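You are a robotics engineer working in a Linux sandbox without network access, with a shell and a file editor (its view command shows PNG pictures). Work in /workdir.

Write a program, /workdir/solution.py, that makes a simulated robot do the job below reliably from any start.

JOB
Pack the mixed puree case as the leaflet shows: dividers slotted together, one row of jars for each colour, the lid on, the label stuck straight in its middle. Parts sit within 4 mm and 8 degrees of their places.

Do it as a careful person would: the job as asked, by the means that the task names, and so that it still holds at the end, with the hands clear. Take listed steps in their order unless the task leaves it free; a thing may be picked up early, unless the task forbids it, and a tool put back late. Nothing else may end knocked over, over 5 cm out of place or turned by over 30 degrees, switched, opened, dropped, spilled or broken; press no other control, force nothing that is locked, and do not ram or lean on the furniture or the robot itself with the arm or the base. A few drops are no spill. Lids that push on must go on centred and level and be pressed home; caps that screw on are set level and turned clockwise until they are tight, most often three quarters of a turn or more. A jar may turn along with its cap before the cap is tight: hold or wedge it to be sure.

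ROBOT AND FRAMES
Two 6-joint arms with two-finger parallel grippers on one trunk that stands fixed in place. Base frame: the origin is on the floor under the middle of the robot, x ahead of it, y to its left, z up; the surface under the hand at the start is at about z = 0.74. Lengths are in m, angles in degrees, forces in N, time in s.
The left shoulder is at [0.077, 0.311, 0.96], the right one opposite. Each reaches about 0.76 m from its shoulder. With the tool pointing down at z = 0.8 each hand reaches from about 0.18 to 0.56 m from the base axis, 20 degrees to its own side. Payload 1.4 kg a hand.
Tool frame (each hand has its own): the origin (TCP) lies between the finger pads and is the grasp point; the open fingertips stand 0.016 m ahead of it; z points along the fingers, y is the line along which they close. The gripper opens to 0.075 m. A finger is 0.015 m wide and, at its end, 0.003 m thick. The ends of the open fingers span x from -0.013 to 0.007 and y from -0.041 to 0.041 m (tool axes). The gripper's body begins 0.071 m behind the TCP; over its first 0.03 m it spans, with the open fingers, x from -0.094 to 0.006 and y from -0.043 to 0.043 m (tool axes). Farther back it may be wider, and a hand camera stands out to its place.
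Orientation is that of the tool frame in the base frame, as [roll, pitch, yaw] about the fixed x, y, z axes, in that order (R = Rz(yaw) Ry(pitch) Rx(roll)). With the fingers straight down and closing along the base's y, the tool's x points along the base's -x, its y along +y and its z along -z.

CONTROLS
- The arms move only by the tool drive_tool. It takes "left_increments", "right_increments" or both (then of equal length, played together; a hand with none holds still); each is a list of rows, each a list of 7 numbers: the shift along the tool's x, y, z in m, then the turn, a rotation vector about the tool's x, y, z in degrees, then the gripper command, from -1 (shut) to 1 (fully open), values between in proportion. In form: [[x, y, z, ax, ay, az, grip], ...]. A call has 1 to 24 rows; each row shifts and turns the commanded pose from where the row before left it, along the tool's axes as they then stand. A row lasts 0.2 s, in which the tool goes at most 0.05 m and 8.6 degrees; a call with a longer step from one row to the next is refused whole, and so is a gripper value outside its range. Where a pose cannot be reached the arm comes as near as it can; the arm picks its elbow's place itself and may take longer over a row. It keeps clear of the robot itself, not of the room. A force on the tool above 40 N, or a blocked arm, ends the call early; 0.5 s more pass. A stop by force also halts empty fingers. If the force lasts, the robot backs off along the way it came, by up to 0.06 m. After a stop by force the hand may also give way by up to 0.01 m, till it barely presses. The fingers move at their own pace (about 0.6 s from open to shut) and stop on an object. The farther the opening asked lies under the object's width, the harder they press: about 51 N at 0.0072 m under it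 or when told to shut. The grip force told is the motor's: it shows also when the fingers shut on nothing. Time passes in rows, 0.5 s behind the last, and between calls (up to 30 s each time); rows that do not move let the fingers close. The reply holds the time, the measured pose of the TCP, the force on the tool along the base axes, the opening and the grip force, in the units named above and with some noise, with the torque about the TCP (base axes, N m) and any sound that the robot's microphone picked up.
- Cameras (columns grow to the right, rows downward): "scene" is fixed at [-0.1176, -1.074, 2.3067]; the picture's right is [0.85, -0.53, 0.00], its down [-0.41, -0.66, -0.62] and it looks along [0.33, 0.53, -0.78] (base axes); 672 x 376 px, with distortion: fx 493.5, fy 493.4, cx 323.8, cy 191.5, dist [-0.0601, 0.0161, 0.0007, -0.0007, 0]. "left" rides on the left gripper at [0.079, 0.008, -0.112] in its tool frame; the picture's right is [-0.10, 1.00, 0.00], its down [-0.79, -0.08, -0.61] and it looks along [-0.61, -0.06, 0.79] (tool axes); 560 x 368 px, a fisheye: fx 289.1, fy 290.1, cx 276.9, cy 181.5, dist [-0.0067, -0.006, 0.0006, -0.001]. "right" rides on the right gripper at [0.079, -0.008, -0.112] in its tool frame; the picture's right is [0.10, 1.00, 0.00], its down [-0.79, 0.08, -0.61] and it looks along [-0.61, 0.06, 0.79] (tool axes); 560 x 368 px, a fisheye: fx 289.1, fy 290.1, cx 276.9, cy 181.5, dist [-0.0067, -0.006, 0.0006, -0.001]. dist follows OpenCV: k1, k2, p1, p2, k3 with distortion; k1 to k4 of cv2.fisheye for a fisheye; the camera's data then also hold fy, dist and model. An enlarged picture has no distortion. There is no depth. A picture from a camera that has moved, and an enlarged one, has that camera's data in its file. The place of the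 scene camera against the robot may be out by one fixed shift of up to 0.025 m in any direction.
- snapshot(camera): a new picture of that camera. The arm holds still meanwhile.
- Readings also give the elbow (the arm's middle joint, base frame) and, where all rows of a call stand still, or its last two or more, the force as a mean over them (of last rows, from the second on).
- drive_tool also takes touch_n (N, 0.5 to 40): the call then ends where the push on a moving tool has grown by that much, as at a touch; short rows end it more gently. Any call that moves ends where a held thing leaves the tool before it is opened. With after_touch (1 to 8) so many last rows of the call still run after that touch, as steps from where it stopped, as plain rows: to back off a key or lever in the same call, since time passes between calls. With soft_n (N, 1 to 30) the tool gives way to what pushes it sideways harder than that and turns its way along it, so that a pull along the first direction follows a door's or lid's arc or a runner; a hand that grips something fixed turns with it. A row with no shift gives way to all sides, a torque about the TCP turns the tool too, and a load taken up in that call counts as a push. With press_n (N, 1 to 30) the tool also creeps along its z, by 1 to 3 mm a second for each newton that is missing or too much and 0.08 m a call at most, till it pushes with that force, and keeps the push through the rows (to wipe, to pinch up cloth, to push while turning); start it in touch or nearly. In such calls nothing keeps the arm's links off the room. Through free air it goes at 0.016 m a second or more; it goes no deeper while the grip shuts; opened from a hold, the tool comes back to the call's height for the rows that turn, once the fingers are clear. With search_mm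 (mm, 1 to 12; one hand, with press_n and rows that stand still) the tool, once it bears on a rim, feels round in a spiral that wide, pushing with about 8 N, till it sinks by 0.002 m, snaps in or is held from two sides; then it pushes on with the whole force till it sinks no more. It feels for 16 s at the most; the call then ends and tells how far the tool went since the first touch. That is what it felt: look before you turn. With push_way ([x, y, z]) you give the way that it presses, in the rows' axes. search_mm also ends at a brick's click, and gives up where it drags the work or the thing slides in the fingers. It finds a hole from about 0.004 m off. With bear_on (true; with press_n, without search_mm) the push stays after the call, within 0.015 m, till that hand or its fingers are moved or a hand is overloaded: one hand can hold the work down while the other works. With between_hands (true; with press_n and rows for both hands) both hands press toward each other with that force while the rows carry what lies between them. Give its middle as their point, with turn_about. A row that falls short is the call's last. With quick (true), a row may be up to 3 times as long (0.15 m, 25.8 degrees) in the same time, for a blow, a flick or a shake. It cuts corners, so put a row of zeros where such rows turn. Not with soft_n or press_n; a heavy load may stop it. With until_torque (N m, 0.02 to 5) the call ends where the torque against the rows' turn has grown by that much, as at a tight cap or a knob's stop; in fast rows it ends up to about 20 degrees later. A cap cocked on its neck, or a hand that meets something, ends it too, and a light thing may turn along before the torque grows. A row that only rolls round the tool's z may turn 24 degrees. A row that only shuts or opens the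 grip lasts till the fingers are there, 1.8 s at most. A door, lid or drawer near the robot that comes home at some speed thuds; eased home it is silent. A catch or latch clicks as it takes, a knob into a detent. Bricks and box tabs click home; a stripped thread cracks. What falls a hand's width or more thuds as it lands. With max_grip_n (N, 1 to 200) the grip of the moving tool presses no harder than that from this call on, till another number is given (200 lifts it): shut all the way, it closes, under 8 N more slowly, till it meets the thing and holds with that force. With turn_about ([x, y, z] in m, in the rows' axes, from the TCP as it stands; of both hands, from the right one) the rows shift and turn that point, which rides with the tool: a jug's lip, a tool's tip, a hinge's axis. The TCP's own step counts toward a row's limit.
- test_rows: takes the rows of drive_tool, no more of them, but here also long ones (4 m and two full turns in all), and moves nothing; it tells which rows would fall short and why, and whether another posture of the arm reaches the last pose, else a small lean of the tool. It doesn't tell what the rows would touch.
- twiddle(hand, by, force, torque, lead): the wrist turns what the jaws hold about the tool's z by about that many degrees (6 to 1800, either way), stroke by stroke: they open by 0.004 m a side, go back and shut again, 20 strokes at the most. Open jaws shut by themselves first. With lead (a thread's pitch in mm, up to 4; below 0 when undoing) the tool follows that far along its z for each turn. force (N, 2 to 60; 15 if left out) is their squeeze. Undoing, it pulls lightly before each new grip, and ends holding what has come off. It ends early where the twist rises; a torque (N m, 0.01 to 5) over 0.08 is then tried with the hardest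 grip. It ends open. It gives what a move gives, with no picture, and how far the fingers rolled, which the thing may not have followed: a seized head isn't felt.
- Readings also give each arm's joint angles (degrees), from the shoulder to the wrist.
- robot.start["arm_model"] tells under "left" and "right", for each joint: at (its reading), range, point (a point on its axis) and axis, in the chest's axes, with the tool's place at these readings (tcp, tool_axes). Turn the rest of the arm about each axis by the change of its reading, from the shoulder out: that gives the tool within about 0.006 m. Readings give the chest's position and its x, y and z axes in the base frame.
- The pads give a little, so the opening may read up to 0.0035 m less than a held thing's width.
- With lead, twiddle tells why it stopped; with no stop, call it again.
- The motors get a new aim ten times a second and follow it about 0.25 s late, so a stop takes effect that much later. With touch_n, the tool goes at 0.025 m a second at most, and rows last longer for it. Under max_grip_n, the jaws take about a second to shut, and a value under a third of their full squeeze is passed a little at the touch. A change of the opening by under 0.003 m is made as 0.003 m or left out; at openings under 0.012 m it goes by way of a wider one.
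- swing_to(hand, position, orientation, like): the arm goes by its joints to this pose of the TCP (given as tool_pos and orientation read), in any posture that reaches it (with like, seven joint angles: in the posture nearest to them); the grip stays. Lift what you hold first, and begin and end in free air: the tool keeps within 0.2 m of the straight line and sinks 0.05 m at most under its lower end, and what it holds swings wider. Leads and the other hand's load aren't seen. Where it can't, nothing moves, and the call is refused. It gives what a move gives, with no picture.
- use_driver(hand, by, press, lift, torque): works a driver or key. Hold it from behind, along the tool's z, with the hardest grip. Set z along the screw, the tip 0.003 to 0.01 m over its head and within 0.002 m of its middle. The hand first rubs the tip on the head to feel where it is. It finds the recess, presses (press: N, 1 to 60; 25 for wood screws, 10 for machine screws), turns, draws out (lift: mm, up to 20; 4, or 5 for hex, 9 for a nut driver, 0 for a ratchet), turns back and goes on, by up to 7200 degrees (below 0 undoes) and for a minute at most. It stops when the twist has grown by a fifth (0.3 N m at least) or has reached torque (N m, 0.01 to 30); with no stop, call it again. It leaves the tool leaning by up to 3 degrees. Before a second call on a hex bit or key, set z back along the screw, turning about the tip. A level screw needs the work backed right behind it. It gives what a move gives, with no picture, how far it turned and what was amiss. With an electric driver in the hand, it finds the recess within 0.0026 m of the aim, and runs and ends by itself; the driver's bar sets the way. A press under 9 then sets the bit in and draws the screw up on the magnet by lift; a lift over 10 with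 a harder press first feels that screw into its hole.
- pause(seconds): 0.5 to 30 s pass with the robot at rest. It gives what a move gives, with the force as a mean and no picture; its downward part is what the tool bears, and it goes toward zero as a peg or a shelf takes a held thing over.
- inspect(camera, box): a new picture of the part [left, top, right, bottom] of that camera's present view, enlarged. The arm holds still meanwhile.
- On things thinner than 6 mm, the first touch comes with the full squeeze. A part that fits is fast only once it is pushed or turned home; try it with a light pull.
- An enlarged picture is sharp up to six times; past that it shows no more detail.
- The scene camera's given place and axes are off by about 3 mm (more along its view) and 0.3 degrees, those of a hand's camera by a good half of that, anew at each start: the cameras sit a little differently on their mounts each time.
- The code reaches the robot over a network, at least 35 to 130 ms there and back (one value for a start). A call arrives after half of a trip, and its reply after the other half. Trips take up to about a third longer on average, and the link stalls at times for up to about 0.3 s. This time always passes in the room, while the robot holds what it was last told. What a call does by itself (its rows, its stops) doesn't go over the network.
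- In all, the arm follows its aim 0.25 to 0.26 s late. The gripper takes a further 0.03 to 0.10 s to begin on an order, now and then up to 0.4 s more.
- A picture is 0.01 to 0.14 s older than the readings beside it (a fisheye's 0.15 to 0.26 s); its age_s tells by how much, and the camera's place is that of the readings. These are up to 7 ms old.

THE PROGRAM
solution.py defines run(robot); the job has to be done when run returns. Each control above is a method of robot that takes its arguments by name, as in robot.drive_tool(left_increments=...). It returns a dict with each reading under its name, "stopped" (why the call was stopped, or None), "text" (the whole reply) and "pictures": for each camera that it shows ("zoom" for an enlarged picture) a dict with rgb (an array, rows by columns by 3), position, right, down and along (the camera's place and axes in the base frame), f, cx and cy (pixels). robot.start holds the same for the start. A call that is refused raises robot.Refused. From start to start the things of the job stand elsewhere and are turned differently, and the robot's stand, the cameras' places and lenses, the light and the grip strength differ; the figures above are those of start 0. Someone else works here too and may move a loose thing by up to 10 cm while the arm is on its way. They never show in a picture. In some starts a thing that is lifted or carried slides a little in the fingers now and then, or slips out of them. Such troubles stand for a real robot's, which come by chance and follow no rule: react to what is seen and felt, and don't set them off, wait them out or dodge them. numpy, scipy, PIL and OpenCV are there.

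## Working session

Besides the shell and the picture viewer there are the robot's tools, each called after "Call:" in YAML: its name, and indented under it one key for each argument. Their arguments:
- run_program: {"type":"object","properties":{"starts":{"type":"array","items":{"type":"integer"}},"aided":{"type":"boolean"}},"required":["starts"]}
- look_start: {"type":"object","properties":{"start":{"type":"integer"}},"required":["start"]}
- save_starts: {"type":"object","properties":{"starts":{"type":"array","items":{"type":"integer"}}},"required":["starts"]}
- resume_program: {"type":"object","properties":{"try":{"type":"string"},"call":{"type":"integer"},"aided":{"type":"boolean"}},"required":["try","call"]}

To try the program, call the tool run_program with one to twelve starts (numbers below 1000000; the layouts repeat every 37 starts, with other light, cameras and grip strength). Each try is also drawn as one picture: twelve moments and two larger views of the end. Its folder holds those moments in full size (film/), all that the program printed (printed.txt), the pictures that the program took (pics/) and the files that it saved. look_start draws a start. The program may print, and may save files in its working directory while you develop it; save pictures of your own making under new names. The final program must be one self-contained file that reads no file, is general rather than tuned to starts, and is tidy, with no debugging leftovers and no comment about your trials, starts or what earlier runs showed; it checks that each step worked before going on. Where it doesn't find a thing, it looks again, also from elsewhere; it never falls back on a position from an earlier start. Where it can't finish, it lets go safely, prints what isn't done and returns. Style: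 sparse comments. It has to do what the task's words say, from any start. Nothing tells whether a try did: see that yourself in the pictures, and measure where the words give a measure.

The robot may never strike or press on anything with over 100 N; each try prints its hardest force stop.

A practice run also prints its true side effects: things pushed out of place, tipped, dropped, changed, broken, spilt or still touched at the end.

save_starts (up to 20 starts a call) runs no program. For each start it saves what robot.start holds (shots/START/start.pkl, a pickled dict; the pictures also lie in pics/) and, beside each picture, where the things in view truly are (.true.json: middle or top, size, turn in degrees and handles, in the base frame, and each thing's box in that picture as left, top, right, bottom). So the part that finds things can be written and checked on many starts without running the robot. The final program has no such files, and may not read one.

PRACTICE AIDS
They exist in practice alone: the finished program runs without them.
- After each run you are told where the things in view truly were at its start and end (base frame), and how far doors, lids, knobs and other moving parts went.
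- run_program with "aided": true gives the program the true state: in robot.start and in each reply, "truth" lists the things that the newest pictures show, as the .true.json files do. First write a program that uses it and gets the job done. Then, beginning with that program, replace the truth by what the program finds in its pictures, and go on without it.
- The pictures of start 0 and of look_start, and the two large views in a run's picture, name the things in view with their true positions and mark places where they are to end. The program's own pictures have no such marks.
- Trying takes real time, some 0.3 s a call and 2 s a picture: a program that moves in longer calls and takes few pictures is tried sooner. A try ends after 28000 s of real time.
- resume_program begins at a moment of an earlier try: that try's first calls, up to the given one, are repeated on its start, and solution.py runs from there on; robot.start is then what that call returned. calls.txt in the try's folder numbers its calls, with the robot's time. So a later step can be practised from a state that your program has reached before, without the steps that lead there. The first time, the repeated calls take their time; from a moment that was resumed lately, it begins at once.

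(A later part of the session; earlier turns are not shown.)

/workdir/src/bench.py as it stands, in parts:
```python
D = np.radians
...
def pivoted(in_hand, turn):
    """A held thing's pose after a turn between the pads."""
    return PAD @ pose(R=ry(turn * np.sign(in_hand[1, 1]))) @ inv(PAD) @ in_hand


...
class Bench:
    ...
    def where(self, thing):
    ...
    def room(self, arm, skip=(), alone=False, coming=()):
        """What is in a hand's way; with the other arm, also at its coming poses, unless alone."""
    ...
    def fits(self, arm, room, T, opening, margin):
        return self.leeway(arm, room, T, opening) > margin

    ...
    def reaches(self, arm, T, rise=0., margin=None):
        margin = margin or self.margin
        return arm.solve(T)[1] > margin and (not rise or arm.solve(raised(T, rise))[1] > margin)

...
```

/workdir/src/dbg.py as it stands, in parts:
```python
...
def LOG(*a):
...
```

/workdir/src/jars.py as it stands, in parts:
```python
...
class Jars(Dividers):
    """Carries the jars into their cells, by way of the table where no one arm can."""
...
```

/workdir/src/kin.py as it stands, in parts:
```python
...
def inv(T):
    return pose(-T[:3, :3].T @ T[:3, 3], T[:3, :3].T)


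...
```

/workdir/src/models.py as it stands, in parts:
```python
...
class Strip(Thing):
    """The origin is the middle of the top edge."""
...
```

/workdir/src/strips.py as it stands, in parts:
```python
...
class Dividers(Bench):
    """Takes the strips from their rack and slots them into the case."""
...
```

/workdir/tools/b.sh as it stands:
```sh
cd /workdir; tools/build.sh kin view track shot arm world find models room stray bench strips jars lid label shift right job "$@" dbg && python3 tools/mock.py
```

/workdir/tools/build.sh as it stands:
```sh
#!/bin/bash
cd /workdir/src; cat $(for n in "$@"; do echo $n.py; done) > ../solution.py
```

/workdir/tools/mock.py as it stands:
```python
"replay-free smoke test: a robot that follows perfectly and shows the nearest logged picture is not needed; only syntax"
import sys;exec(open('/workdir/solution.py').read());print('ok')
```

```bash
cd /workdir; cat src/label.py src/dbg.py src/job.py
```

```text
LABEL_JAWS, FLAP, OVER_LABEL = .024, -.0127, (.24, 0, 12)
PINNED, DRAWN_BACK = D(11), np.array([0, .0025, 0])
ON_FINGER = np.diag([.003, .003, .002, .1, .1, .1]) ** 2
ON_LID = np.diag([.005, .004, .0003, .15, .01, .04]) ** 2


def on_label(side, turn, roll, dip=0., twist=0.):
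    """The hand's pose on a near corner of the label; the twist starts the peel."""
    return pose([side * .028, -.025, 0], ry(-side * twist) @ rx(-dip) @ pinch(np.pi / 2 + turn, 0, roll)) @ inv(TIP)


def laying(grip, dip, slope, height=0.):
    """The hand's pose over the label's place, with the flap at a dip and the rest sloping down to the far edge."""
    run = Label.B - FLAP
    return pose([0, Label.B - run * np.cos(slope), height + run * np.sin(slope)], rx(-dip)) @ pose([0, -FLAP, 0]) @ grip


def undrooped(in_hand):
    """The hand's pose on the held label's flap, and the angle by which the rest droops."""
    up = np.array([0, np.sign(in_hand[1, 2]), 0])
    along = in_hand[:3, 0] * [1, 0, 1] / np.hypot(in_hand[0, 0], in_hand[2, 0])
    grip = pose([0, FLAP, 0]) @ inv(pose(apply(in_hand, [0, FLAP, 0]), np.c_[along, np.cross(up, along), up]))
    return grip, -np.arcsin((grip @ in_hand)[2, 1])


class Labelling(Closing):
    """Peels the label off by a corner and rolls it onto the lid."""

    def label_path(self, place, grip, dip):
        """The hand's poses: high over the lid, far edge down, laid up to the flap, drawn away."""
        poses = [place @ laying(grip, dip, slope, height) for slope, height in ((dip, .022), (dip, 0), (0, .001))]
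        return poses + [backed(poses[-1], .03, .008)]

    def label_plans(self, top):
        """The ways to bring the label to a lid that lies at top: cost, pinch, turn on the lid and dip there."""
        arm, W = self.left, self.where(self.label)
        room, lid = self.room(arm, [self.label], True), Room([(top, Lid.solids[0])], [], [])
        trunk = Room([(pose(), solid) for solid in TRUNK], [], [])
        for side, turn, roll in product((-1, 1), D(range(-8, 41, 8)), D([90, -90])):
            grip = side, side * turn, roll
            T = W @ on_label(*grip, D(25), D(9))
            poses = [backed(T, .035), T, raised(T, .05), W @ on_label(*grip, D(25), D(18))]
            if not (self.reaches(arm, poses[3]) and all(self.allows(arm, room, P, LABEL_JAWS, .002) for P in poses[:3])):
                continue
            for F, dip in product((pose(), HALF_TURN), D([29, 36, 43])):
                path = self.label_path(top @ F, on_label(*grip), dip)
                space = min(arm.solve(P)[1] for P in poses + path)
                if (space > self.margin and self.fits(arm, lid, raised(path[2], .004), .008, .002)
                        and all(self.allows(arm, trunk, P, .012, self.margin / 12) for P in path[2:])):
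                    for cost, _ in self.viewpoints(self.right, top[:3, 3], *OVER_LABEL, path[::2]):
                        yield .1 / space + abs(turn - D(8)) + 3 * dip + cost / 5, grip, F, dip
                        break

    def peel(self, W, grip):
        """Lift the pinched corner in small steps; whether the label came along."""
        arm = self.left
        for twist in D([9, 18]):
            for height in (.006, .012, .018, .025, .032, .04):
                T = raised(W @ on_label(*grip, D(25), twist), height)
                arm.line(T, .003)
                LOG('peel', height, arm.miss(T, TIP[:3, 3])[0] * 1e3)
                if arm.miss(T, TIP[:3, 3])[0][2] > .008:
                    break
            else:
                return True
        return False

    def fetch_label(self):
        arm = self.left
        self.park(self.right)
        arm.fingers(.075)
        self.cal.loosen('label', .004, .03)
        self.circle(arm, self.label, [(-25, 35, .18), (20, 42, .18)])
        plans = list(self.label_plans(self.where(self.lid))) or list(self.tight().label_plans(self.where(self.lid)))
        if not plans:
            raise Trouble('there is no way to take the label to the lid')
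        grip, self.label_turn, self.label_dip = self.choose(plans)
        LOG('note', 'label plan', self.where(self.label), grip[0], np.degrees([*grip[1:], self.label_dip]))
        G = raised(on_label(*grip, D(25), D(9)), -.002)
        arm.fingers(LABEL_JAWS)
        self.travel(arm, backed(self.where(self.label) @ G, .045, .03))
        self.cal.loosen('label', .001, .005, .001)
        W = self.last_look(arm, self.label, .62)
        arm.line(backed(W @ G, .03), .008)
        arm.settle(backed(W @ G, .03), .002)
        arm.line(W @ G, .004)
        arm.settle(W @ G, .0015, TIP[:3, 3])
        arm.fingers(0, 50, 4)
        if not self.peel(W, grip):
            arm.line(W @ G, .004)
            arm.fingers(LABEL_JAWS, rows=3)
            arm.line(backed(W @ G, .035), .006)
            raise Trouble('the label does not come off its feeder')
        arm.held, arm.in_hand = self.label, inv(on_label(*grip))
        self.standing.remove(self.label)
        arm.came = [backed(W @ G, .035), W @ G, raised(W @ G, .06)]
        arm.line(arm.came[-1], .006)

    def sight_label(self, shot, M, spread, pivot, part):
        """Fit the label beyond y = part, likely at M from its place with a spread about a pivot; None if it isn't seen."""
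        T, cov = self.cal.expect(shot, 'lid')
        lid = fit_thing(shot, self.lid, T, 4 * cov)
        if not lid or lid['share'] < .5:
            raise Trouble('the lid is not where it was')
        place = lid['T'] @ self.label_turn
        fit = fit_thing(shot, Label(part), place @ M, seen_from(pose(-pivot), spread))
        LOG('sight', lid, fit, *([inv(place) @ fit['T'] @ pose([0, Label.B, 0])] if fit else []))
        return inv(place) @ fit['T'] if fit and fit['share'] > (.72 if part > 0 else .6) else None

    def lay_label(self):
        """Set the far edge down and lower the rest nearly onto the lid, until the label is seen in its place."""
        arm, eye, dip = self.left, self.right, self.label_dip

        def ahead():
            return self.label_path(self.where(self.lid) @ self.label_turn, inv(arm.in_hand), dip)
        LOG('state', self)
        self.travel(arm, ahead()[0])
        if not self.stand_by(eye, self.lid, (0, 0, 0), OVER_LABEL, lambda: ahead()[::2]):
            raise Trouble('there is nowhere to watch the label from')
        arm.line(ahead()[0], .008)
        place, far = self.where(self.lid) @ self.label_turn, np.array([0, Label.B, 0])
        for height, scale in ((.009, 1), (.004, .3), (0, .3)):
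            M = self.sight_label(self.picture(eye), inv(place) @ arm.tool() @ arm.in_hand, scale ** 2 * ON_FINGER,
                                 inv(arm.in_hand)[:3, 3], -Label.B if scale == 1 else FLAP)
            if M is None:
                arm.held = None
                raise Trouble('the label is not seen in the hand')
            arm.in_hand = inv(arm.tool()) @ place @ M
            grip, droop = undrooped(arm.in_hand)
            T = place @ laying(grip, dip, dip + droop, height)
            arm.line(T, .003)
            arm.settle(T, .0007, apply(arm.in_hand, far))
            LOG('hover', np.degrees(droop), arm.miss(T, apply(arm.in_hand, far))[0] @ place[:3, :3] * 1e3)
        fix = np.zeros(3)
        for k, slope in enumerate([.8 * (dip + droop), .55 * (dip + droop)] + [PINNED] * 10):
            T = place @ pose(fix) @ laying(grip, dip, slope, .001)
            arm.line(T, .002)
            arm.settle(T, .0007, TIP[:3, 3], 4)
            M = self.sight_label(self.picture(eye), pose(far, rx(-slope / 2)) @ pose(-far), ON_LID, far, -FLAP)
            miss = arm.miss(T, TIP[:3, 3])[0] @ place[:3, :3]
            LOG('lay', np.degrees(slope), fix * 1e3, miss * 1e3)
            if M is not None:
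                off = (apply(M, far) - rz(yaw_of(M)) @ (far + DRAWN_BACK)) * [1, 1, 0]
                if slope == PINNED and np.linalg.norm(off) < .0004 + .00015 * k and abs(miss[2]) < .0005 * k:
                    break
                fix = np.clip(fix - .8 * (off + miss) * [1, 1, 0], -.007, .007)
        else:
            if self.troubles < 3:
                raise Trouble('the label does not come to its place')
        if miss[2] < -.005:
            raise Trouble('the label does not get down to the lid')
        self.release_label(apply(place, [0, .026, 0]), place @ pose(fix - miss * [1, 1, 0]) @ laying(grip, dip, 0, .001))

    def release_label(self, P, flat):
        """While the other hand pins the label at P, lay it flat and draw the fingers from under it."""
        arm, pin = self.left, self.right
        arm.held = None
        room = self.room(pin, [self.lid, self.case, *self.packed], coming=[flat])
        ways = [T for _, (T,) in self.touches([pin], [P], .016)]
        T = next((T for margin in (.012, .002) for T in ways if self.allows(pin, room, T, 0, margin)), None)
        LOG('note', 'pin', T)
        if T is not None:
            pin.fingers(0, 20)
            self.travel(pin, raised(T, .03))
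            pin.line(raised(T, .008), .008)
            pin.settle(raised(T, .006), .0015, TOE[:3, 3], 3)
            pin.line(raised(T, -.016), .003, 3)
            LOG('pinned', pin.miss(T, TOE[:3, 3])[0] * 1e3)
        arm.line(flat, .002)
        self.let_go(arm, .012)
        arm.line(backed(arm.tool(), .03, .008), .003)
        pin.line(raised(pin.tool(), .03), .004)
        self.park(pin)
        self.withdraw(arm)

    def inspect_label(self):
        """The label's pose from its place; None if it isn't seen there."""
        eye = self.right
        eye.fingers(.075)
        self.park(self.left)
        for turn in (0, 35, -35):
            shot, = self.circle(eye, self.lid, [(turn, 15, .24)])
            M = self.sight_label(shot, pose(), np.diag([.005, .005, .001, .03, .03, .08]) ** 2, np.zeros(3), -Label.B)
            if M is not None:
                LOG('laid', M)
                return M
        return None

    def find_label(self):
        """A label that isn't on the lid is still on its feeder, or clings to the fingers."""
        arm = self.left
        self.park(self.right)
        if not self.spot(self.label, [self.look(arm, self.where(self.label)[:3, 3], .18, 0, 35)]):
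            arm.fingers(0, 50, 4)
            arm.held = self.label

    def stick_label(self):
        if self.label in self.standing:
            self.fetch_label()
        if self.left.held:
            self.lay_label()
        if self.inspect_label() is None:
            self.find_label()
            raise Trouble('the label is not seen on the lid')
        L = self.where(self.lid)
        spots = sorted(product(np.linspace(-.03, .03, 4), repeat=2), key=lambda p: np.hypot(*p))
        self.press(apply(L, [[x, y, 0] for x, y in spots]), .008)
        M = self.inspect_label()
        if M is None or np.linalg.norm((self.where(self.lid) - L)[:3, 3]) > .008:
            raise Trouble('the label has moved under the pressing')
        self.stuck = True
        shift, turn = np.hypot(*M[:2, 3]), abs(np.degrees(yaw_of(M)))
        if shift > .004 or turn > 8:
            print(f'Not done: the label is stuck {shift * 1000:.0f} mm and {turn:.0f} degrees from its place.')


import pickle, traceback, warnings
warnings.simplefilter("ignore")
np.set_printoptions(precision=1, suppress=True, linewidth=200)
SHOTS = []
CALLS = [0]
class Counted:
    def __init__(s, robot): s._r = robot; s.start = robot.start; s.Refused = robot.Refused
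    def __getattr__(s, k):
        f = getattr(s._r, k)
        def g(**kw):
            r = f(**kw); CALLS[0] += 1
            return r
        return g
def LOG(*a):
    out = []
    if a[0] == 'text' and not a[1]: return
    if a[0] == 'job': globals()['JOB'] = a[1]; return
    if a[0] == 'state': save_state(a[1], 'state_%d.pkl' % CALLS[0]); a = ('state', len(a[1].undone()))
    for x in a:
        if isinstance(x, dict): out.append('n%d/%d odd%.1f' % (x['count'], round(x['count'] / max(x['share'], 1e-3)), x['odd']))
        elif isinstance(x, np.ndarray) and x.shape == (4, 4): out.append('(%.4f %.4f %.4f|%s)' % (*x[:3, 3], Rot.from_matrix(x[:3, :3]).as_euler('xyz', degrees=True)))
        elif isinstance(x, tuple): out.append('(' + ' '.join('%.3g' % v for v in x) + ')')
        elif isinstance(x, (float, np.floating)): out.append('%.4g' % x)
        else: out.append(str(x))
    if a[0] == 'check' and a[3] is None or a[0] == 'way': return
    with open('log.txt', 'a') as f: f.write('#%d/%d ' % (len(SHOTS), CALLS[0]) + ' '.join(out) + '\n')
def _picture(self, arm):
    reply = self.robot.snapshot(camera=arm.hand)
    q0 = arm.q.copy()
    s = Shot(reply['pictures'][arm.hand], arm)
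    SHOTS.append(dict(q0=q0, q=arm.q.copy(), tag='', truth=reply.get('truth'), tool=arm.tool(), in_hand=arm.in_hand, hand=arm.hand, pic=s.pic, opening=arm.opening, link=s.link, mount=arm.mount, err=arm.err.copy(),
                      held={h: (a.held.name, a.tool() @ a.in_hand) for h, a in self.arms.items() if a.held},
                      things={t.name: self.where(t) for t in self.standing + list(self.packed) + list(self.strays)}))
    return s
Bench.picture = _picture
MOVES = []
_follow = Arm.follow
def _f(self, path, *a, **k):
    q0, way = self.q.copy(), self.way.copy()
    _follow(self, path, *a, **k)
    MOVES.append(dict(hand=self.hand, k=len(SHOTS), n=len(path), q0=q0, way0=way, way=self.way.copy(), q=self.q.copy(), want=path[-1] - self.play, cmd=ik(self.hand, self.cmd)[0], w=self.held.weight if self.held else 0, bias=self.bias.copy(), fr=self.friction.copy()))
Arm.follow = _f
_init = Shot.__init__
def _shot(self, pic, arm):
    _init(self, pic, arm); self.pic = pic
Shot.__init__ = _shot
def save_state(job, path):
    n = lambda t: t and t.name
    arms = {h: {k: (n(v) if k == 'held' else v) for k, v in vars(a).items() if k not in ('robot', 'first', 'partner')} for h, a in job.arms.items()}
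    pickle.dump(dict(arms=arms, cal=(job.cal.slots, job.cal.x, job.cal.P), standing=[n(t) for t in job.standing], rack=[n(t) for t in job.rack.strips],
                     packed={n(t): T for t, T in job.packed.items()}, strays={n(t): T for t, T in job.strays.items()}, rest={k: v for k, v in vars(job).items() if isinstance(v, (np.ndarray, float, int))}), open(path, 'wb'))
def load_state(robot, path):
    S = pickle.load(open(path, 'rb'))
    def init(a, robot, hand): a.robot = robot; a.first = None; vars(a).update(S['arms'][hand]); a.correct(a.err)
    Arm.__init__ = init
    job = Job(robot); job.jars = [Jar(c, i) for c in Jar.HUES for i in range(4)]
    by = {t.name: t for t in job.jars + job.strips + [job.case, job.rack, job.lid, job.label]}; by[None] = None
    job.cal.slots, job.cal.x, job.cal.P = S['cal']; vars(job).update(S['rest'])
    if job.lid_on: job.lid.z = job.lid.level = .818
    job.standing = [by[n] for n in S['standing']]; job.rack.strips = [by[n] for n in S['rack']]; job.packed = {by[n]: T for n, T in S['packed'].items()}
    job.strays = {by[n]: T for n, T in S.get('strays', {}).items()}
    for a in job.arms.values(): a.held = by[a.held]
    return job
_run = run
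def run(robot):
    try: _run(Counted(robot))
    except Exception: LOG(traceback.format_exc()); print(traceback.format_exc().splitlines()[-1][:150])
    if 'JOB' in globals(): save_state(JOB, 'state.pkl')
    pickle.dump(dict(log=SHOTS, moves=MOVES, truth=robot.start.get('truth')), open('log.pkl', 'wb'))


class Job(Righting):
    def get_clear(self):
        for arm in sorted(self.arms.values(), key=lambda arm: arm.tool()[2, 3], reverse=self.troubles % 3 < 2):
            self.withdraw(arm)
            self.park(arm)

    def look_again(self):
        free = [arm for arm in (self.right, self.left) if not arm.held]
        close, wide = [], []
        for arm in free:
            arm.fingers(.075)
            self.cal.loosen('case', .004, .03)
            close += self.circle(arm, self.case, [(0, 33, .26), (20, 25, .24)])
            if len(free) == 2:
                wide += self.tour(arm, WIDE + MORE[:2] if self.troubles < 3 else WIDE + MORE)
            self.park(arm)
        if wide:
            self.count_cells(close)
            self.count_jars(close + wide)
            self.find_strays(close + wide)

    def take_stock(self):
        """Look at whatever is unknown or may have changed, and make room for the work."""
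        if self.troubles:
            self.get_clear()
        if self.lid_on:
            return
        if self.surveyed:
            self.look_again()
        else:
            self.survey()
        busy = self.left.held or self.right.held
        if not (self.strays or busy and self.troubles in (3, 5)):
            self.arrange()
        if not (self.strays or busy):
            self.unblock()

    def undone(self):
        parts = [thing.name for thing in self.strips + self.jars if thing not in self.packed]
        return parts + ['lid'] * (not self.closed) + ['label'] * (not self.stuck)

    def next_step(self):
        if any(isinstance(arm.held, Jar) for arm in self.arms.values()):
            return self.unload_jar
        if self.strays and not self.right.held:
            return self.right_jar
        if any(strip not in self.packed for strip in self.strips):
            return self.pack_strip
        if any(jar not in self.packed for jar in self.jars):
            return self.pack_jar
        return self.stick_label if self.closed else self.close_case

    def attempt(self, step):
        """Run a step; gives what went wrong, if anything."""
        try:
            step()
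        except (RuntimeError, ValueError, LookupError, TypeError, cv2.error, self.robot.Refused) as why:
            LOG('note', 'trouble', str(why) if isinstance(why, Trouble) else traceback.format_exc())
            return str(why) or 'an unforeseen fault'
        return None

    def work(self):
        """Take the steps in their order; after trouble, take stock and go on. Gives the reason for giving up."""
        why, fewest = not self.surveyed, 99
        for _ in range(90):
            LOG('state', self)
            why = why and self.attempt(self.take_stock) or self.attempt(self.next_step())
            if self.stuck:
                return None
            if why:
                self.troubles += 1
            elif len(self.undone()) < fewest:
                self.troubles, self.tried, fewest = 0, [], len(self.undone())
            if self.troubles > 6:
                return why
        return 'the work does not get on'

    def finish(self):
        """Set down what is held, and take both hands away."""
        for troubles in range(3):
            self.troubles = troubles
            self.attempt(self.get_clear)
            for arm in self.arms.values():
                if arm.held:
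                    self.attempt(lambda: self.put_back(arm))
            if not (self.attempt(self.get_clear) or self.left.held or self.right.held):
                return


def run(robot):
    job = Job(robot)
    LOG('job', job)
    why = job.work()
    job.finish()
    if why:
        print(f'Not done: {", ".join(job.undone())}. Gave up because {why}.')
```

```bash
cd /workdir; cat src/arm.py src/shot.py; cat src/x6.py src/xs.py | head -90; cat tools/t_face.py
```

```text
class Trouble(RuntimeError):
    pass


class Caught(Trouble):
    pass


def reading(reply, hand):
    return pose(reply[hand + '_tool_pos'], Rot.from_euler('xyz', reply[hand + '_orientation'], degrees=True).as_matrix())


def shortfall(reply):
    """Why a call did not get to its end; the joints' usual lag doesn't count."""
    lags = re.findall(r'short by ([\d.]+) m and ([\d.]+) degrees', reply['text'])
    if 'would meet' in reply['text'] or any(float(way) > .015 or float(turn) > 8 for way, turn in lags):
        return 'a pose is out of reach'
    return reply['stopped']


def difference(A, B):
    """The nudge that takes pose A to pose B."""
    M = inv(A) @ B
    return np.r_[M[:3, 3], rotvec(M[:3, :3])]


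def between(A, B, s):
    return nudge(A, s * difference(A, B))


def shifted(T, d):
    return pose(T[:3, 3] + d, T[:3, :3])


def mount_errors(hand, err):
    base = pose([.06, .3 * SIDE[hand], .96])
    return nudge(base, err[:6]) @ inv(base), nudge(pose(), err[12:])


def true_tool(hand, q, err):
    """The tool's pose with the errors of stand, joints and hand mount."""
    stand, flange = mount_errors(hand, err)
    return stand @ fk(hand, q + err[6:12]) @ flange


def torques(hand, q, load, own=1):
    """What the weights of a load and of the arm itself ask of each joint."""
    origins, axes, T = chain(hand, q)
    masses = ((origins[2], 1.1 * own, 2), (origins[3], .72 * own, 3), (origins[4], .62 * own, 4),
              (apply(T, [-.03, 0, -.09]), .7 * own, 6), (T[:3, 3], load, 6))
    return sum(9.81 * mass * np.cross(axes, P - origins)[:, 2] * (np.arange(6) < n) for P, mass, n in masses)


class Arm:
    PLAY = np.radians([.15, .08, .02, .03, .11, .09])
    GIVE = np.radians([0, .06, .02, .35, .3, 0])
    DEAD = np.radians([.03, .05, .05, .08, .08, .15])
    STIFF = np.array([80., 80, 80, 35, 35, 35])

    def __init__(self, robot, hand):
        self.robot, self.hand = robot, hand
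        self.friction = np.radians([.35, 1.1, .65, .62, .62, .6])
        self.bias = np.radians([0, 0, -.4, .2, 0, 0])
        self.correct(np.zeros(18))
        self.cmd = reading(robot.start, hand)
        self.mount = inv(self.cmd) @ View(robot.start['pictures'][hand]).told
        self.q = ik(hand, self.cmd)[0]
        self.play = np.zeros(6)
        self.way = np.zeros(6)
        self.opening = robot.start[hand + '_opening']
        self.grip, self.synced = 1., False
        self.held = self.in_hand = self.came = self.first = self.partner = None

    def correct(self, err):
        self.err, self.undo = err, [inv(T) for T in mount_errors(self.hand, err)]

    def load(self):
        return self.held.weight if self.held else 0

    def flex(self, q):
        return -self.GIVE * torques(self.hand, q, self.load())

    def link(self):
        return self.q + self.play + self.flex(self.q)

    def tool(self):
        return true_tool(self.hand, self.link(), self.err)

    def solve(self, T):
        """Link angles that truly put the tool at T, and the room left to the limits."""
        return ik(self.hand, self.undo[0] @ T @ self.undo[1], self.err[6:12])

    def sag(self, q):
        return torques(self.hand, q, self.load(), 0) / self.STIFF

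    def take(self, reply):
        q = ik(self.hand, reading(reply, self.hand))[0]
        self.q, self.play = q, np.clip(self.play - (q - self.q), -self.PLAY, self.PLAY)
        self.opening = reply[self.hand + '_opening']

    def send(self, poses, still=1, **options):
        rows, at = [], self.cmd
        for T in poses:
            d = difference(at, T)
            n = int(max(np.linalg.norm(d[:3]) / .049, np.linalg.norm(d[3:]) / .148)) + 1
            for k in range(n):
                step = difference(between(at, T, k / n), between(at, T, (k + 1) / n))
                rows.append([*map(float, step[:3]), *map(float, np.degrees(step[3:])), self.grip])
            at = T
        rows += [[0.] * 6 + [self.grip]] * still
        for k in range(0, len(rows), 24):
            reply = self.robot.drive_tool(**{self.hand + '_increments': rows[k:k + 24]}, **options)
            why = shortfall(reply)
            self.synced &= 'out of reach' not in reply['text']
            LOG('text', [line for line in reply['text'].splitlines() if re.search('reach|sound|hear|stopped|thud|click', line)])
            loose = self.held and 'left the tool' in str(why)
            if loose:
                reply = self.robot.drive_tool(**{self.hand + '_increments': [[0.] * 6 + [self.grip]] * 8})
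                why = f'the {self.held.name} came loose'
                LOG('note', 'loose', self.held.name, reply[self.hand + '_opening'])
            if self.held and (reply[self.hand + '_opening'] < .5 * self.held.width or loose and not self.held.width):
                LOG('note', 'lost', self.held.name, why)
                why, self.held = f'the {self.held.name} slipped out', None
            if why:
                self.take(reply)
                self.cmd, self.synced = reading(reply, self.hand), False
                self.way[:] = 0
                LOG('stopped', self.hand, why)
                raise Trouble(why)
        self.cmd = at
        self.partner.take(reply)
        return reply

    def sync(self):
        """Make the commanded pose known again; needs free air."""
        T = fk(self.hand, self.q)
        angles = Rot.from_matrix(T[:3, :3]).as_euler('xyz', degrees=True)
        try:
            reply = self.robot.swing_to(hand=self.hand, position=T[:3, 3].tolist(), orientation=angles.tolist())
        except self.robot.Refused:
            return
        self.take(reply)
        self.cmd, self.synced = T, True
        self.way[:] = 0

    def relax(self):
        """Stop pushing against whatever holds the hand back."""
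        self.take(self.send([fk(self.hand, self.q + self.bias + self.sag(self.q))]))
        self.way[:] = 0

    def follow(self, path, still=1):
        """Run through link angles, leading each joint by its friction and play."""
        q, play, way = self.q.copy(), self.play.copy(), self.way.copy()
        lead = ik(self.hand, self.cmd)[0] - q - self.sag(q)
        poses, turned = [], np.array([q, play])
        for link in path:
            link = link - self.flex(link)
            e = link - q - play
            go = abs(e) > self.DEAD
            sign = np.sign(e)
            care = np.where((sign != way) & (len(path) == 1), .75, 1)
            lead = np.where(go, self.bias + sign * self.friction * care, lead)
            if not poses and len(path) > 1 and (go & (sign != way)).any():
                poses.append(fk(self.hand, q + lead + self.sag(q)))
            turned = np.where(go & (sign != way), [q, play], turned)
            play = np.where(go, -sign * self.PLAY, play)
            q = np.where(go, link - play, q)
            way = np.where(go, sign, way)
            poses.append(fk(self.hand, np.clip(q + lead + self.sag(q), LO + .005, HI - .005)))
        far = abs(q - self.q).max() > .08
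        reply = self.send(poses, still)
        self.q, self.play = turned
        self.take(reply)
        self.way = way
        short = (q - self.q) * go * (care == 1)
        if abs(short).max() > .1:
            self.synced = False
        short = np.clip(short, -.012, .012) * .6 if far else np.clip(short, -.006, .006) * .3
        self.bias += short
        self.friction = np.clip(self.friction + .2 * short * way, .003, .028)

    def miss(self, T, point=(0, 0, 0)):
        """How far a point of the tool is from where pose T has it, and the turn between them."""
        now = self.tool()
        return apply(T, point) - apply(now, point), np.linalg.norm(difference(now, T)[3:])

    def settle(self, T, tol=.001, point=(0, 0, 0), tries=6):
        for _ in range(tries):
            d, turn = self.miss(T, point)
            if np.linalg.norm(d * [1, 1, .5]) < tol and turn < 10 * tol:
                return True
            self.follow(self.links([T]))
        return False

    def sink(self, goal, start, end, point, step=.003):
        """Go down along goal(height) in small, corrected steps; gives the height where the hand stays."""
        height, idle, waits = start, 0, 0
        d = self.miss(goal(height), point)[0]
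        while idle < 3 and height - d[2] > end + .001:
            last = height - d[2]
            waits = waits + 1 if np.hypot(*d[:2]) > .0015 and waits < 2 and d[2] > -.003 else 0
            height = max(min(height - step * (not waits), last), last - .006, end - .002)
            self.follow(self.links([goal(height)]))
            d = self.miss(goal(height), point)[0]
            idle = idle + 1 if height - d[2] > last - .001 and d[2] < -.002 else 0
            LOG('sink', '%.1f' % ((height - d[2]) * 1e3), d * 1e3)
        return height - d[2]

    def through(self, stops, pace=.02, still=1):
        """Go along straight lines, by about the pace in each row."""
        poses = []
        for A, B in zip([self.tool()] + stops, stops):
            d = difference(A, B)
            n = int(max(np.linalg.norm(d[:3]) / pace, np.linalg.norm(d[3:]) / min(.1, 6 * pace))) + 1
            poses += [between(A, B, (k + 1) / n) for k in range(n)]
        self.follow(self.links(poses), still)

    def line(self, T, pace=.02, still=1):
        self.through([T], pace, still)

    def links(self, poses):
        solved = [self.solve(T) for T in poses]
        if min(room for _, room in solved) < -.1:
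            raise Trouble('a pose is out of reach')
        return [q for q, _ in solved]

    def fingers(self, width, force=None, rows=2):
        self.grip = float(np.clip(2 * width / .075 - 1, -1, 1))
        self.take(self.send([], rows, **({'max_grip_n': force} if force else {})))
        return self.opening


FINGER = [(.016, -.008, .003), (.005, -.016, .005), (-.005, -.022, .0075), (-.015, -.028, .0105),
          (-.03, -.037, .0165), (-.045, -.055, .022), (-.062, -.09, .025)]
OUTLINE_SHIFT = [.0001, -.0004, -.0025]
TIP, TOE, PAD = pose([-.001, 0, .016]), pose([.006, 0, .016]), pose([-.004, 0, .008])


def finger_outline(half):
    """Corners of one finger (tool axes) at half an opening."""
    return np.array([[x, half + y, z] for z, back, thick in FINGER
                     for x, y in ((.006, 0), (.006, thick), (back, 0), (back, thick * .6))])


class Shot(View):
    """A hand camera's picture with colour maps, and the part of it that the hand leaves free."""

    def __init__(self, pic, arm):
        super().__init__(pic)
        self.hand, self.arm, self.link = arm.hand, arm, arm.link()
        self.free = np.ones((self.h, self.w), np.float32)
        for side in (1, -1):
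            self.hide(apply(inv(self.mount), finger_outline(arm.opening / 2) * [1, side, 1]), 5)
        self.hide(apply(inv(self.mount), [[x, y, z] for x in (-.094, .006) for y in np.linspace(-.05, .05, 7)
                                          for z in (-.064, -.11)]), 5)
        if self.model == 'fisheye':
            u, v = np.meshgrid(np.arange(self.w) - self.c[0], np.arange(self.h) - self.c[1])
            self.free[np.hypot(u, v) > 1.02 * self.f[0]] = 0
        rgb = cv2.GaussianBlur(self.raw.astype(np.float32), (0, 0), .6)
        px = rgb[::3, ::3][self.free[::3, ::3] > 0]
        grey = np.full(3, 110, np.float32)
        for limit in (.3, .15):
            n = px / grey
            plain = (np.ptp(n, axis=1) < limit * n.max(1)) & (px.mean(1) > 45) & (px.max(1) < 235)
            if plain.sum() > 50:
                tint = np.median(px[plain] / px[plain].mean(1, keepdims=True), axis=0)
                grey = 110 * tint
        self.rgb = rgb / grey
        self.hide_arm(arm.partner)
        log = np.log(self.rgb + .08)
        self.rg, self.gb = log[..., 0] - log[..., 1], log[..., 1] - log[..., 2]
        self.blue = np.ascontiguousarray(self.rgb[..., 2])
        self.looks = {}

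    @property
    def mount(self):
        return self.arm.mount

    def hide(self, P, margin):
        hull = cv2.convexHull(np.clip(self.project(P), -2000, 2000).astype(np.int32))
        cv2.fillPoly(self.free, [hull], 0)
        cv2.polylines(self.free, [hull], True, 0, 2 * margin)

    def hide_arm(self, arm):
        balls = np.r_[carry(arm.tool(), hand_balls(arm.hand, round(arm.opening * 1000))), arm_balls(arm.hand, arm.link())]
        P = apply(inv(self.camera()), balls[:, :3])
        sizes = self.f[0] * (balls[:, 3] + .004) / np.linalg.norm(P, axis=1)
        for (u, v), size in zip(self.project(P[P[:, 2] > .02]), sizes[P[:, 2] > .02]):
            cv2.circle(self.free, (int(u), int(v)), int(size), 0, -1)

    def camera(self):
        return true_tool(self.hand, self.link, self.arm.err) @ self.mount

    def in_sight(self, Q):
        uv = self.project(Q)
        inside = (Q[..., 2] > .01) & (uv > 0).all(-1) & (uv < [self.w - 1, self.h - 1]).all(-1)
        return uv, inside & (sample(self.free, uv) > .99)

    def at(self, img, P):
        """A map's values at points in the room, and whether each is in sight."""
        uv, seen = self.in_sight(apply(inv(self.camera()), P))
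        return sample(img, uv), seen

    def colour(self, name):
        """How much each pixel has a named look, from 0 to 1."""
        if name not in self.looks:
            rg, gb = self.rg, self.gb
            margin = {'purple': lambda: np.minimum(-gb - .2, rg - .08),
                      'green': lambda: np.minimum(gb - .22, -rg - .2),
                      'orange': lambda: np.minimum(rg - .44, gb - .25),
                      'purple puree': lambda: np.minimum(-gb - .09, rg - .09),
                      'green puree': lambda: np.minimum(gb - .45, .36 - rg),
                      'orange puree': lambda: np.minimum(rg - .37, gb - .4),
                      'brown': lambda: np.minimum(np.minimum(rg - .08, .46 - rg), gb - .2),
                      'teal': lambda: np.minimum(-rg - .13, .2 - abs(gb)),
                      'tinted': lambda: np.hypot(rg, gb) - .27,
                      'white': lambda: np.log(self.rgb.min(2) + .08) / 16,
                      'line': lambda: cv2.morphologyEx(self.blue, cv2.MORPH_TOPHAT, np.ones((9, 9))) / 4 - .07}[name]()
            self.looks[name] = np.clip(.5 + margin / .12, 0, 1)
        return self.looks[name]


def true_mount(shots):
    """The camera's pose on the hand, from the outline of the open fingers in some pictures."""
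    E = []
    for s in (1, -1):
        for (z0, b0, t0), (z1, b1, t1) in zip(FINGER[:4], FINGER[1:]):
            E.append(edge([.006, s * (.0375 + t0), z0], [.006, s * (.0375 + t1), z1], [0, s, 0], step=.002))
            E.append(edge([b0, s * .0375, z0], [b1, s * .0375, z1], [0, -s, 0], step=.002))
    E = np.concatenate(E)
    E[:, :3] += OUTLINE_SHIFT
    grey = np.median([shot.rgb.mean(2) for shot in shots], 0)
    fit = track(shots[0], inv(shots[0].mount), E, [grey], np.ones_like(grey), np.eye(6) * .003 ** 2, .15, slack=1.5)
    LOG('mount', shots[0].hand, fit)
    return inv(fit['T']) if fit and fit['share'] > .7 else shots[0].mount


def slide(before, after, T, P, maps):
    """How a held thing at T (tool axes) has slid between the pads, from its points P in two pictures."""
    def values(shot, blur, moves):
        uv = shot.project(np.array([apply(inv(shot.mount) @ move(*m) @ T, P) for m in moves]))
        details = [cv2.GaussianBlur(m, (0, 0), blur) - cv2.GaussianBlur(m, (0, 0), 3 * blur) for m in maps(shot)]
        v = np.tanh(np.hstack([sample(detail, uv) for detail in details]) / .08)
        return v / (np.linalg.norm(v, axis=1, keepdims=True) + 1e-6)

    def move(down, across, turn):
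        shift = across * np.cross([0, 1, 0], T[:3, 2]) - down * T[:3, 2]
        return PAD @ pose(R=ry(turn)) @ inv(PAD) @ pose(shift)
    P = P[before.in_sight(apply(inv(before.mount) @ T, P))[1]]
    best, grid = np.array([.002, 0, 0]), np.mgrid[-5:8, -1:2, -10:11].reshape(3, -1).T * [.001, .0006, .03]
    for blur, span in ((1.3, 1), (.8, .2)):
        moves = np.r_[[[0, 0, 0]], best + span * grid]
        match = values(after, blur, moves) @ values(before, blur, moves[:1])[0]
        best = moves[np.argmax(match - .015 * np.hypot(1, np.linalg.norm(moves / [.003, .0005, .04], axis=1)))]
    LOG('slide', best * [1e3, 1e3, 57.3], match[0], match.max())
    if match.max() < .35:
        return None
    return move(*best) @ T if match.max() > match[0] + .04 else T


def run(robot):
    global JOB
    job = JOB = load_state(robot, '/workdir/runs/035_start18/seen.pkl')
    job.lid.z = job.lid.level = .818
    job.standing.remove(job.label)
    for a in TRIES:
        if peel(robot, job, *a):
            break


def peel(robot, job, x0, y0, turn, roll):
    left, right, label = job.left, job.right, job.label
    W = job.where(label)
    at = lambda x, y, z, dip=25: W @ pose([x, y, z], pinch(np.pi / 2 + D(turn), D(dip), D(roll))) @ inv(TIP)
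    def go(*a, pic=False):
        T = at(*a)
        left.line(T, .003)
        r = robot.pause(seconds=.5)
        d = left.miss(T, TIP[:3, 3])[0]
        LOG('go', a, d @ W[:3, :3] * 1e3, left.opening, r['left_wrist_force'] @ W[:3, :3])
        if pic:
            robot.inspect(camera='left', box=[190, 60, 370, 178])
        return d[2]
    left.fingers(.024)
    job.travel(left, at(x0, -.07, .03))
    left.line(at(x0, -.055, -.003), .01)
    go(x0, y0, -.003)
    left.settle(at(x0, y0, -.002), .001, TIP[:3, 3])
    LOG('width', (x0, y0, turn, roll), left.fingers(0, 50, 4))
    for z in (.006, .012, .018, .026, .034):
        if go(x0, y0 + z * .1, z, pic=z > .01) > .011:
            go(x0, y0, 0)
            left.fingers(.024)
            go(x0, -.06, -.003, pic=True)
            return False
    return True
TRIES = [(.028, -.033, 0, -90), (.028, -.025, 15, -90), (-.028, -.025, 0, -90), (-.028, -.025, -15, 90)]
import pickle
np.set_printoptions(precision=2,suppress=True,linewidth=160)
D=np.radians
def rim(a=.1125,b=.084,h=.075):
    E=[edge([-a+.004,s*b,h],[a-.004,s*b,h],[0,s,0]) for s in (1,-1)]
    for s in (1,-1):
        for y0,y1 in [(-b+.003,-.035),(-.021,.021),(.035,b-.003)]: E.append(edge([s*a,y0,h],[s*a,y1,h],[s,0,0]))
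    return np.concatenate(E)
def look_pose(arm,P,dist,heading,lean):
    R=aim(heading,lean-D(19));ray=np.array([np.sin(lean)*np.cos(heading),np.sin(lean)*np.sin(heading),-np.cos(lean)])
    return pose(P-dist*ray-R@arm.mount[:3,3],R)
def joint_move(arm,T):
    a=arm.q+arm.play;b=arm.solve(T)[0];n=int(abs(b-a).max()/.1+np.linalg.norm(T[:3,3]-arm.tool()[:3,3])/.05)+2
    s=np.arange(1,n+1)/n;s=.5*s+.5*(3*s*s-2*s**3)
    arm.follow([a+(b-a)*k for k in s],still=2)
def run(robot):
    arms={h:Arm(robot,h) for h in SIDE};cal=Calibration(arms);log=[]
    t=[x for x in robot.start['truth'] if x['name']=='puree case'][0]
    Tc=pose(t['centre'][:2]+[.74],rz(D(t['yaw'])));cal.put('case',Tc)
    for h,a in arms.items():
        q=a.q.copy();a.sync();print('sync',np.degrees(a.q-q))
    joint_move(arms['left'],pose([0.28,0.42,0.98],aim(0)))
    a=arms['right'];C=apply(Tc,[0,0,.075]);base=np.arctan2(C[1]+.3,C[0]-.06)
    def see():
        p=robot.snapshot(camera=a.hand)['pictures'][a.hand];s=Shot(p,a)
        T,cov=cal.expect(s,'case');f=track(s,T,rim(),[s.blue],s.free,cov*2)
        print('  see',f['count'],round(f['share'],2),'shift',f['shift'][:3]*1e3,np.degrees(f['shift'][3:]),round(f['odd'],1))
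        cal.learn(s,'case',f);log.append((p,a.opening,s.free));return s,f
    for hd,lean,dist in [(0,28,.3),(55,28,.24),(-50,28,.24),(0,50,.24),(0,22,.18),(80,20,.2),(30,40,.18)]:
        T=look_pose(a,C,dist,base+D(hd),D(lean))
        if a.solve(T)[1]<.05: print('skip');continue
        joint_move(a,T);print('arrive',a.miss(T)[0]*1e3,np.degrees(a.miss(T)[1]).round(2));see()
    print(cal.place('case')[:3,3]*1e3,t['centre'],np.degrees(a.friction))
    rng=np.random.default_rng(0)
    T0=look_pose(a,C,.2,base,D(38));a.fingers(0)
    for k in range(10):
        T=shifted(T0,rng.normal(size=3)*(.002 if k%2 else .01))
        c=robot.pause(seconds=.5)['clock']
        a.line(T);m=a.miss(T)[0]*1e3;ok=a.settle(T)
        print('line',m,'settle',ok,a.miss(T)[0]*1e3,round(robot.pause(seconds=.5)['clock']-c,1));see()
    for k in range(4):
        T=shifted(T,[0,0,-.012]);a.line(T,pace=.006);print('down',a.miss(T)[0]*1e3)
    see()
    pickle.dump(log,open('log.pkl','wb'))
from t_label import *
import glob,os,re
class Face(Thing):
    enough,strong=30,.2
    def __init__(s,strip,T): s.strip,s.T=strip,T
    def edges(s,eye):
        a,h,y=s.strip.a,s.strip.h,np.sign(eye[1])*.0015
        E=[edge([-a+.003,y,z],[a-.003,y,z],[0,0,side]) for z,side in((0,-1),(-h,1))]
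        return np.concatenate(E+[edge([t*a,y,-.003],[t*a,y,.003-h],[-t,0,0],step=.002) for t in(1,-1)])
    def maps(s,shot):
        log=np.log(shot.rgb+.08).astype(np.float32)
        uv=shot.project(apply(s.T,[[x*s.strip.a,0,z*s.strip.h] for x in np.linspace(-.8,.8,33) for z in(-.35,-.5,-.65)]))
        ok=sample(shot.free,uv)>.99
        d=log-np.median(sample(log,uv)[ok],0)
        m=d.mean(2)
        return [-np.log(.1+np.sqrt(m**2+WC*((d-m[...,None])**2).sum(2))).astype(np.float32)*.5]
WC=6
SP=np.diag([.003,.001,.005,.005,.06,.005])**2
ims=[]
if __name__=='__main__':
  for d in sorted(sum([glob.glob(f'/workdir/runs/{p}*') for p in sys.argv[1:]],[])):
    txt=open(d+'/log.txt').read();W=re.findall(r'#(\d+)/\d+ watch (\w+) strip \d (.*)',txt)
    if not W: continue
    S=logged(d+'/log.pkl')
    for k,kind,old in W:
        s=S[int(k)-1];e=s.e;n,T=e['held']['right'];st=Strip(0 if kind=='long' else 2);C=e['things']['case']
        ih=S.L[int(k)-2]['in_hand'] if 0 else next(x['in_hand'] for x in S.L[int(k)-1::-1] if x['hand']=='right' and x['in_hand'] is not None)
        tool=T@inv(ih)
        for u in s.project(apply(inv(s.camera())@tool,hand_balls('right',2)[:,:3])[:]): cv2.circle(s.free,(int(u[0]),int(u[1])),5,0,-1)
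        cf=fit_thing(s,Case(),inv(s.camera())@C,np.diag([.002,.002,.002,.01,.01,.01])**2,Room([(T,st.solids[0])],[],[]))
        fits=[]
        for turn in(0,-.1,.1,-.2,.2,-.3,.3):
            G=PAD@pose(R=ry(turn))@inv(PAD)@ih;M=inv(s.camera())@tool@G
            fits.append(fit_thing(s,Face(st,inv(s.camera())@T),M,seen_from(G,SP)))
        fit=max(filter(None,fits),key=lambda f:f['count']-f['odd']/2,default=None)
        out=f"{os.path.basename(d)} {k} {kind} old {old} new "+('None' if not fit else 'n%d %.2f odd %.1f'%(fit['count'],fit['share'],fit['odd']))+' case '+(str(cf and cf['count']))
        im=np.array(e['pic']['rgb']).copy()
        if fit:
            for u in s.project(apply(fit['T'],Face(st,0).edges(inv(fit['T'])[:3,3])[::2,:3])): cv2.circle(im,(int(round(u[0])),int(round(u[1]))),1,(255,0,0),-1)
            for name,cam in (('cal',s.camera()),('rel',cf and C@inv(cf['T']))):
                if cam is None: continue
                N=cam@fit['T'];c=apply(N,[0,0,-st.h/2])
                out+=f'\n    {name} pitch %.1f'%np.degrees(np.arcsin(N[2,0]*np.sign(ih[0,0])))
                if e['truth']:
                    t=min([t for t in e['truth'] if 'strip' in t['name'] and 'holder' not in t['name']],key=lambda t:np.linalg.norm(t['centre']-c));tc=[t for t in e['truth'] if t['name']=='puree case']
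                    if tc:
                        tc=tc[0];dy=(np.radians(tc['yaw'])-np.arctan2(C[1,0],C[0,0])+np.pi/2)%np.pi-np.pi/2
                        dd=(rz(-dy)@(np.array(t['centre'])-[*tc['centre'][:2],.74])-(c-C[:3,3]))*1e3;ax=N[:3,0]*np.sign(ih[0,0])
                        out+=' true %.1f along %.1f side %.1f z %.1f'%(np.degrees(np.arcsin(max(0,t['foot_top_z'][1]-t['foot_top_z'][0]-st.h)/2/st.a)),dd@ax,dd@np.cross([0,0,1],ax),dd[2])
            out+=' prior %.1f'%np.degrees(np.arcsin(T[2,0]*np.sign(ih[0,0])))
        print(out.replace('\n   ',' |'))
        u=s.project(apply(inv(s.camera()),T[:3,3]));x0,y0=int(np.clip(u[0]-140,0,280)),int(np.clip(u[1]-90,0,188))
        im=im[y0:y0+180,x0:x0+280].copy();cv2.putText(im,os.path.basename(d)[9:]+' '+k,(5,15),0,.5,(255,255,0),1);ims.append(im)
  grid(ims,5,scale=1.2)
```

```bash
cd /workdir; tools/b.sh x3; ls runs | tail -30; cat tools/t_strip.py tools/t_strip2.py
```

```text
ok
066_start94
066_start96
066_start99
067_start113
068_start100
068_start116
068_start117
068_start118
068_start119
068_start120
068_start121
068_start122
068_start123
068_start95
068_start97
068_start98
069_start27
069_start28
069_start29
069_start30
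069_start31
069_start32
069_start33
069_start34
069_start35
069_start36
070_start30
070_start31
070_start34
070_start36
from t_label import *
run=sys.argv[1];S=logged(run);ims=[]
for k in sys.argv[2:]:
    s=S[int(k)-1];im=np.array(s.e['pic']['rgb']).copy()
    for h,(n,T) in s.e['held'].items():
        if 'strip' not in n: continue
        st=Strip(0 if 'long' in n else 2)
        P=outline_balls(st.solids)[:,:3];Q=apply(inv(s.camera())@T,P);uv=s.project(Q[Q[:,2]>.01])
        for u in uv:
            if np.isfinite(u).all() and abs(u).max()<2000: cv2.circle(im,tuple(int(v) for v in u),1,(255,0,0),-1)
        c=apply(T,[0,0,-st.h/2]);tr=[t for t in s.e['truth'] or [] if 'strip' in t['name'] and 'holder' not in t['name']]
        t=min(tr,key=lambda t:np.linalg.norm(t['centre']-c),default=None)
        print(k,s.hand,'model',np.round(c*1e3),'pitch %.1f yaw %.1f'%(np.degrees(np.arcsin(T[2,0])),np.degrees(np.arctan2(T[1,0],T[0,0]))),'true',t and (np.array(t['centre'])*1e3,t['yaw'],t['tilt'],t['foot_top_z']))
    cv2.putText(im,k,(5,25),0,.9,(255,255,0),2);ims.append(im)
grid(ims,3)
from t_label import *
import glob,os
for d in sorted(sum([glob.glob(f'/workdir/runs/{p}*') for p in sys.argv[1:]],[])):
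    L=pickle.load(open(d+'/log.pkl','rb'))['log']
    for k,e in enumerate(L):
        for h,(n,T) in e['held'].items():
            if 'strip' not in n or not e['truth'] or e['hand']!='right': continue
            st=Strip(0 if 'long' in n else 2);C=e['things']['case']
            c=apply(T,[0,0,-st.h/2]);tr=[t for t in e['truth'] if 'strip' in t['name'] and 'holder' not in t['name']]
            t=min(tr,key=lambda t:np.linalg.norm(t['centre']-c),default=None);tc=[t for t in e['truth'] if t['name']=='puree case']
            if not t or not tc or c[2]>.875: continue
            tc=tc[0];dy=(np.radians(tc['yaw'])-np.arctan2(C[1,0],C[0,0])+np.pi/2)%np.pi-np.pi/2
            true=rz(-dy)@(np.array(t['centre'])-[*tc['centre'][:2],.74]);mod=c-C[:3,3]
            near=np.sign(e['in_hand'][0,0]);ax=T[:3,0]*near;ax[2]=0;ax/=np.linalg.norm(ax);dd=(true-mod)*1e3
            print(os.path.basename(d),k+1,n,'along %.1f side %.1f z %.1f'%(dd@ax,dd@np.cross([0,0,1],ax),dd[2]),'pitch %.1f true %.1f'%(np.degrees(np.arcsin(abs(T[2,0]))),np.degrees(np.arcsin(max(0,t['foot_top_z'][1]-t['foot_top_z'][0]-st.h)/2/st.a))))
```

```bash
cd /workdir; cat > src/xq.py <<'EOF'


_plan, _fetch, _held = Dividers.plan_strip, Dividers.fetch_strip, Strip.held
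FORCED = {}
def plan_strip(self, strip):
    grips = _plan(self, strip)
    if not FORCED.get('on') or not grips: return grips
    rng = np.random.default_rng(int(abs(self.robot.start['right_tool_pos'][0]) * 1e4) + strip.index)
    for turn in rng.permutation([3, 5, 8, 11, 14, -3, -5, -8, -11, -14]):
        G = inv(pivoted(inv(grips[0]), D(turn)))
        T = self.where(strip) @ G
        if self.reaches(self.right, T, .045, .01) and self.fits(self.right, self.room(self.right, [strip], alone=True), T, .02, .002):
            FORCED['turn'] = D(turn)
            LOG('note', 'forced', strip.name, turn)
            return [G]
    return grips
def fetch_strip(self, strip):
    FORCED.update(on=True, turn=0)
    try: _fetch(self, strip)
    finally: FORCED['on'] = False
    arm = self.right
    self.strip_grip = arm.in_hand = pivoted(arm.in_hand, -FORCED['turn'])
    arm.first = arm.first[0], arm.in_hand
    FORCED['slid'] = True
def held(self, first, shot, T):
    T = _held(self, first, shot, T)
    if FORCED.pop('slid', False): self.slid = True
    return T
Dividers.plan_strip, Dividers.fetch_strip, Strip.held = plan_strip, fetch_strip, held
def stop(self): raise SystemError('strips done')
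Jars.pack_jar = stop
EOF
tools/b.sh xq
```

```text
ok
```

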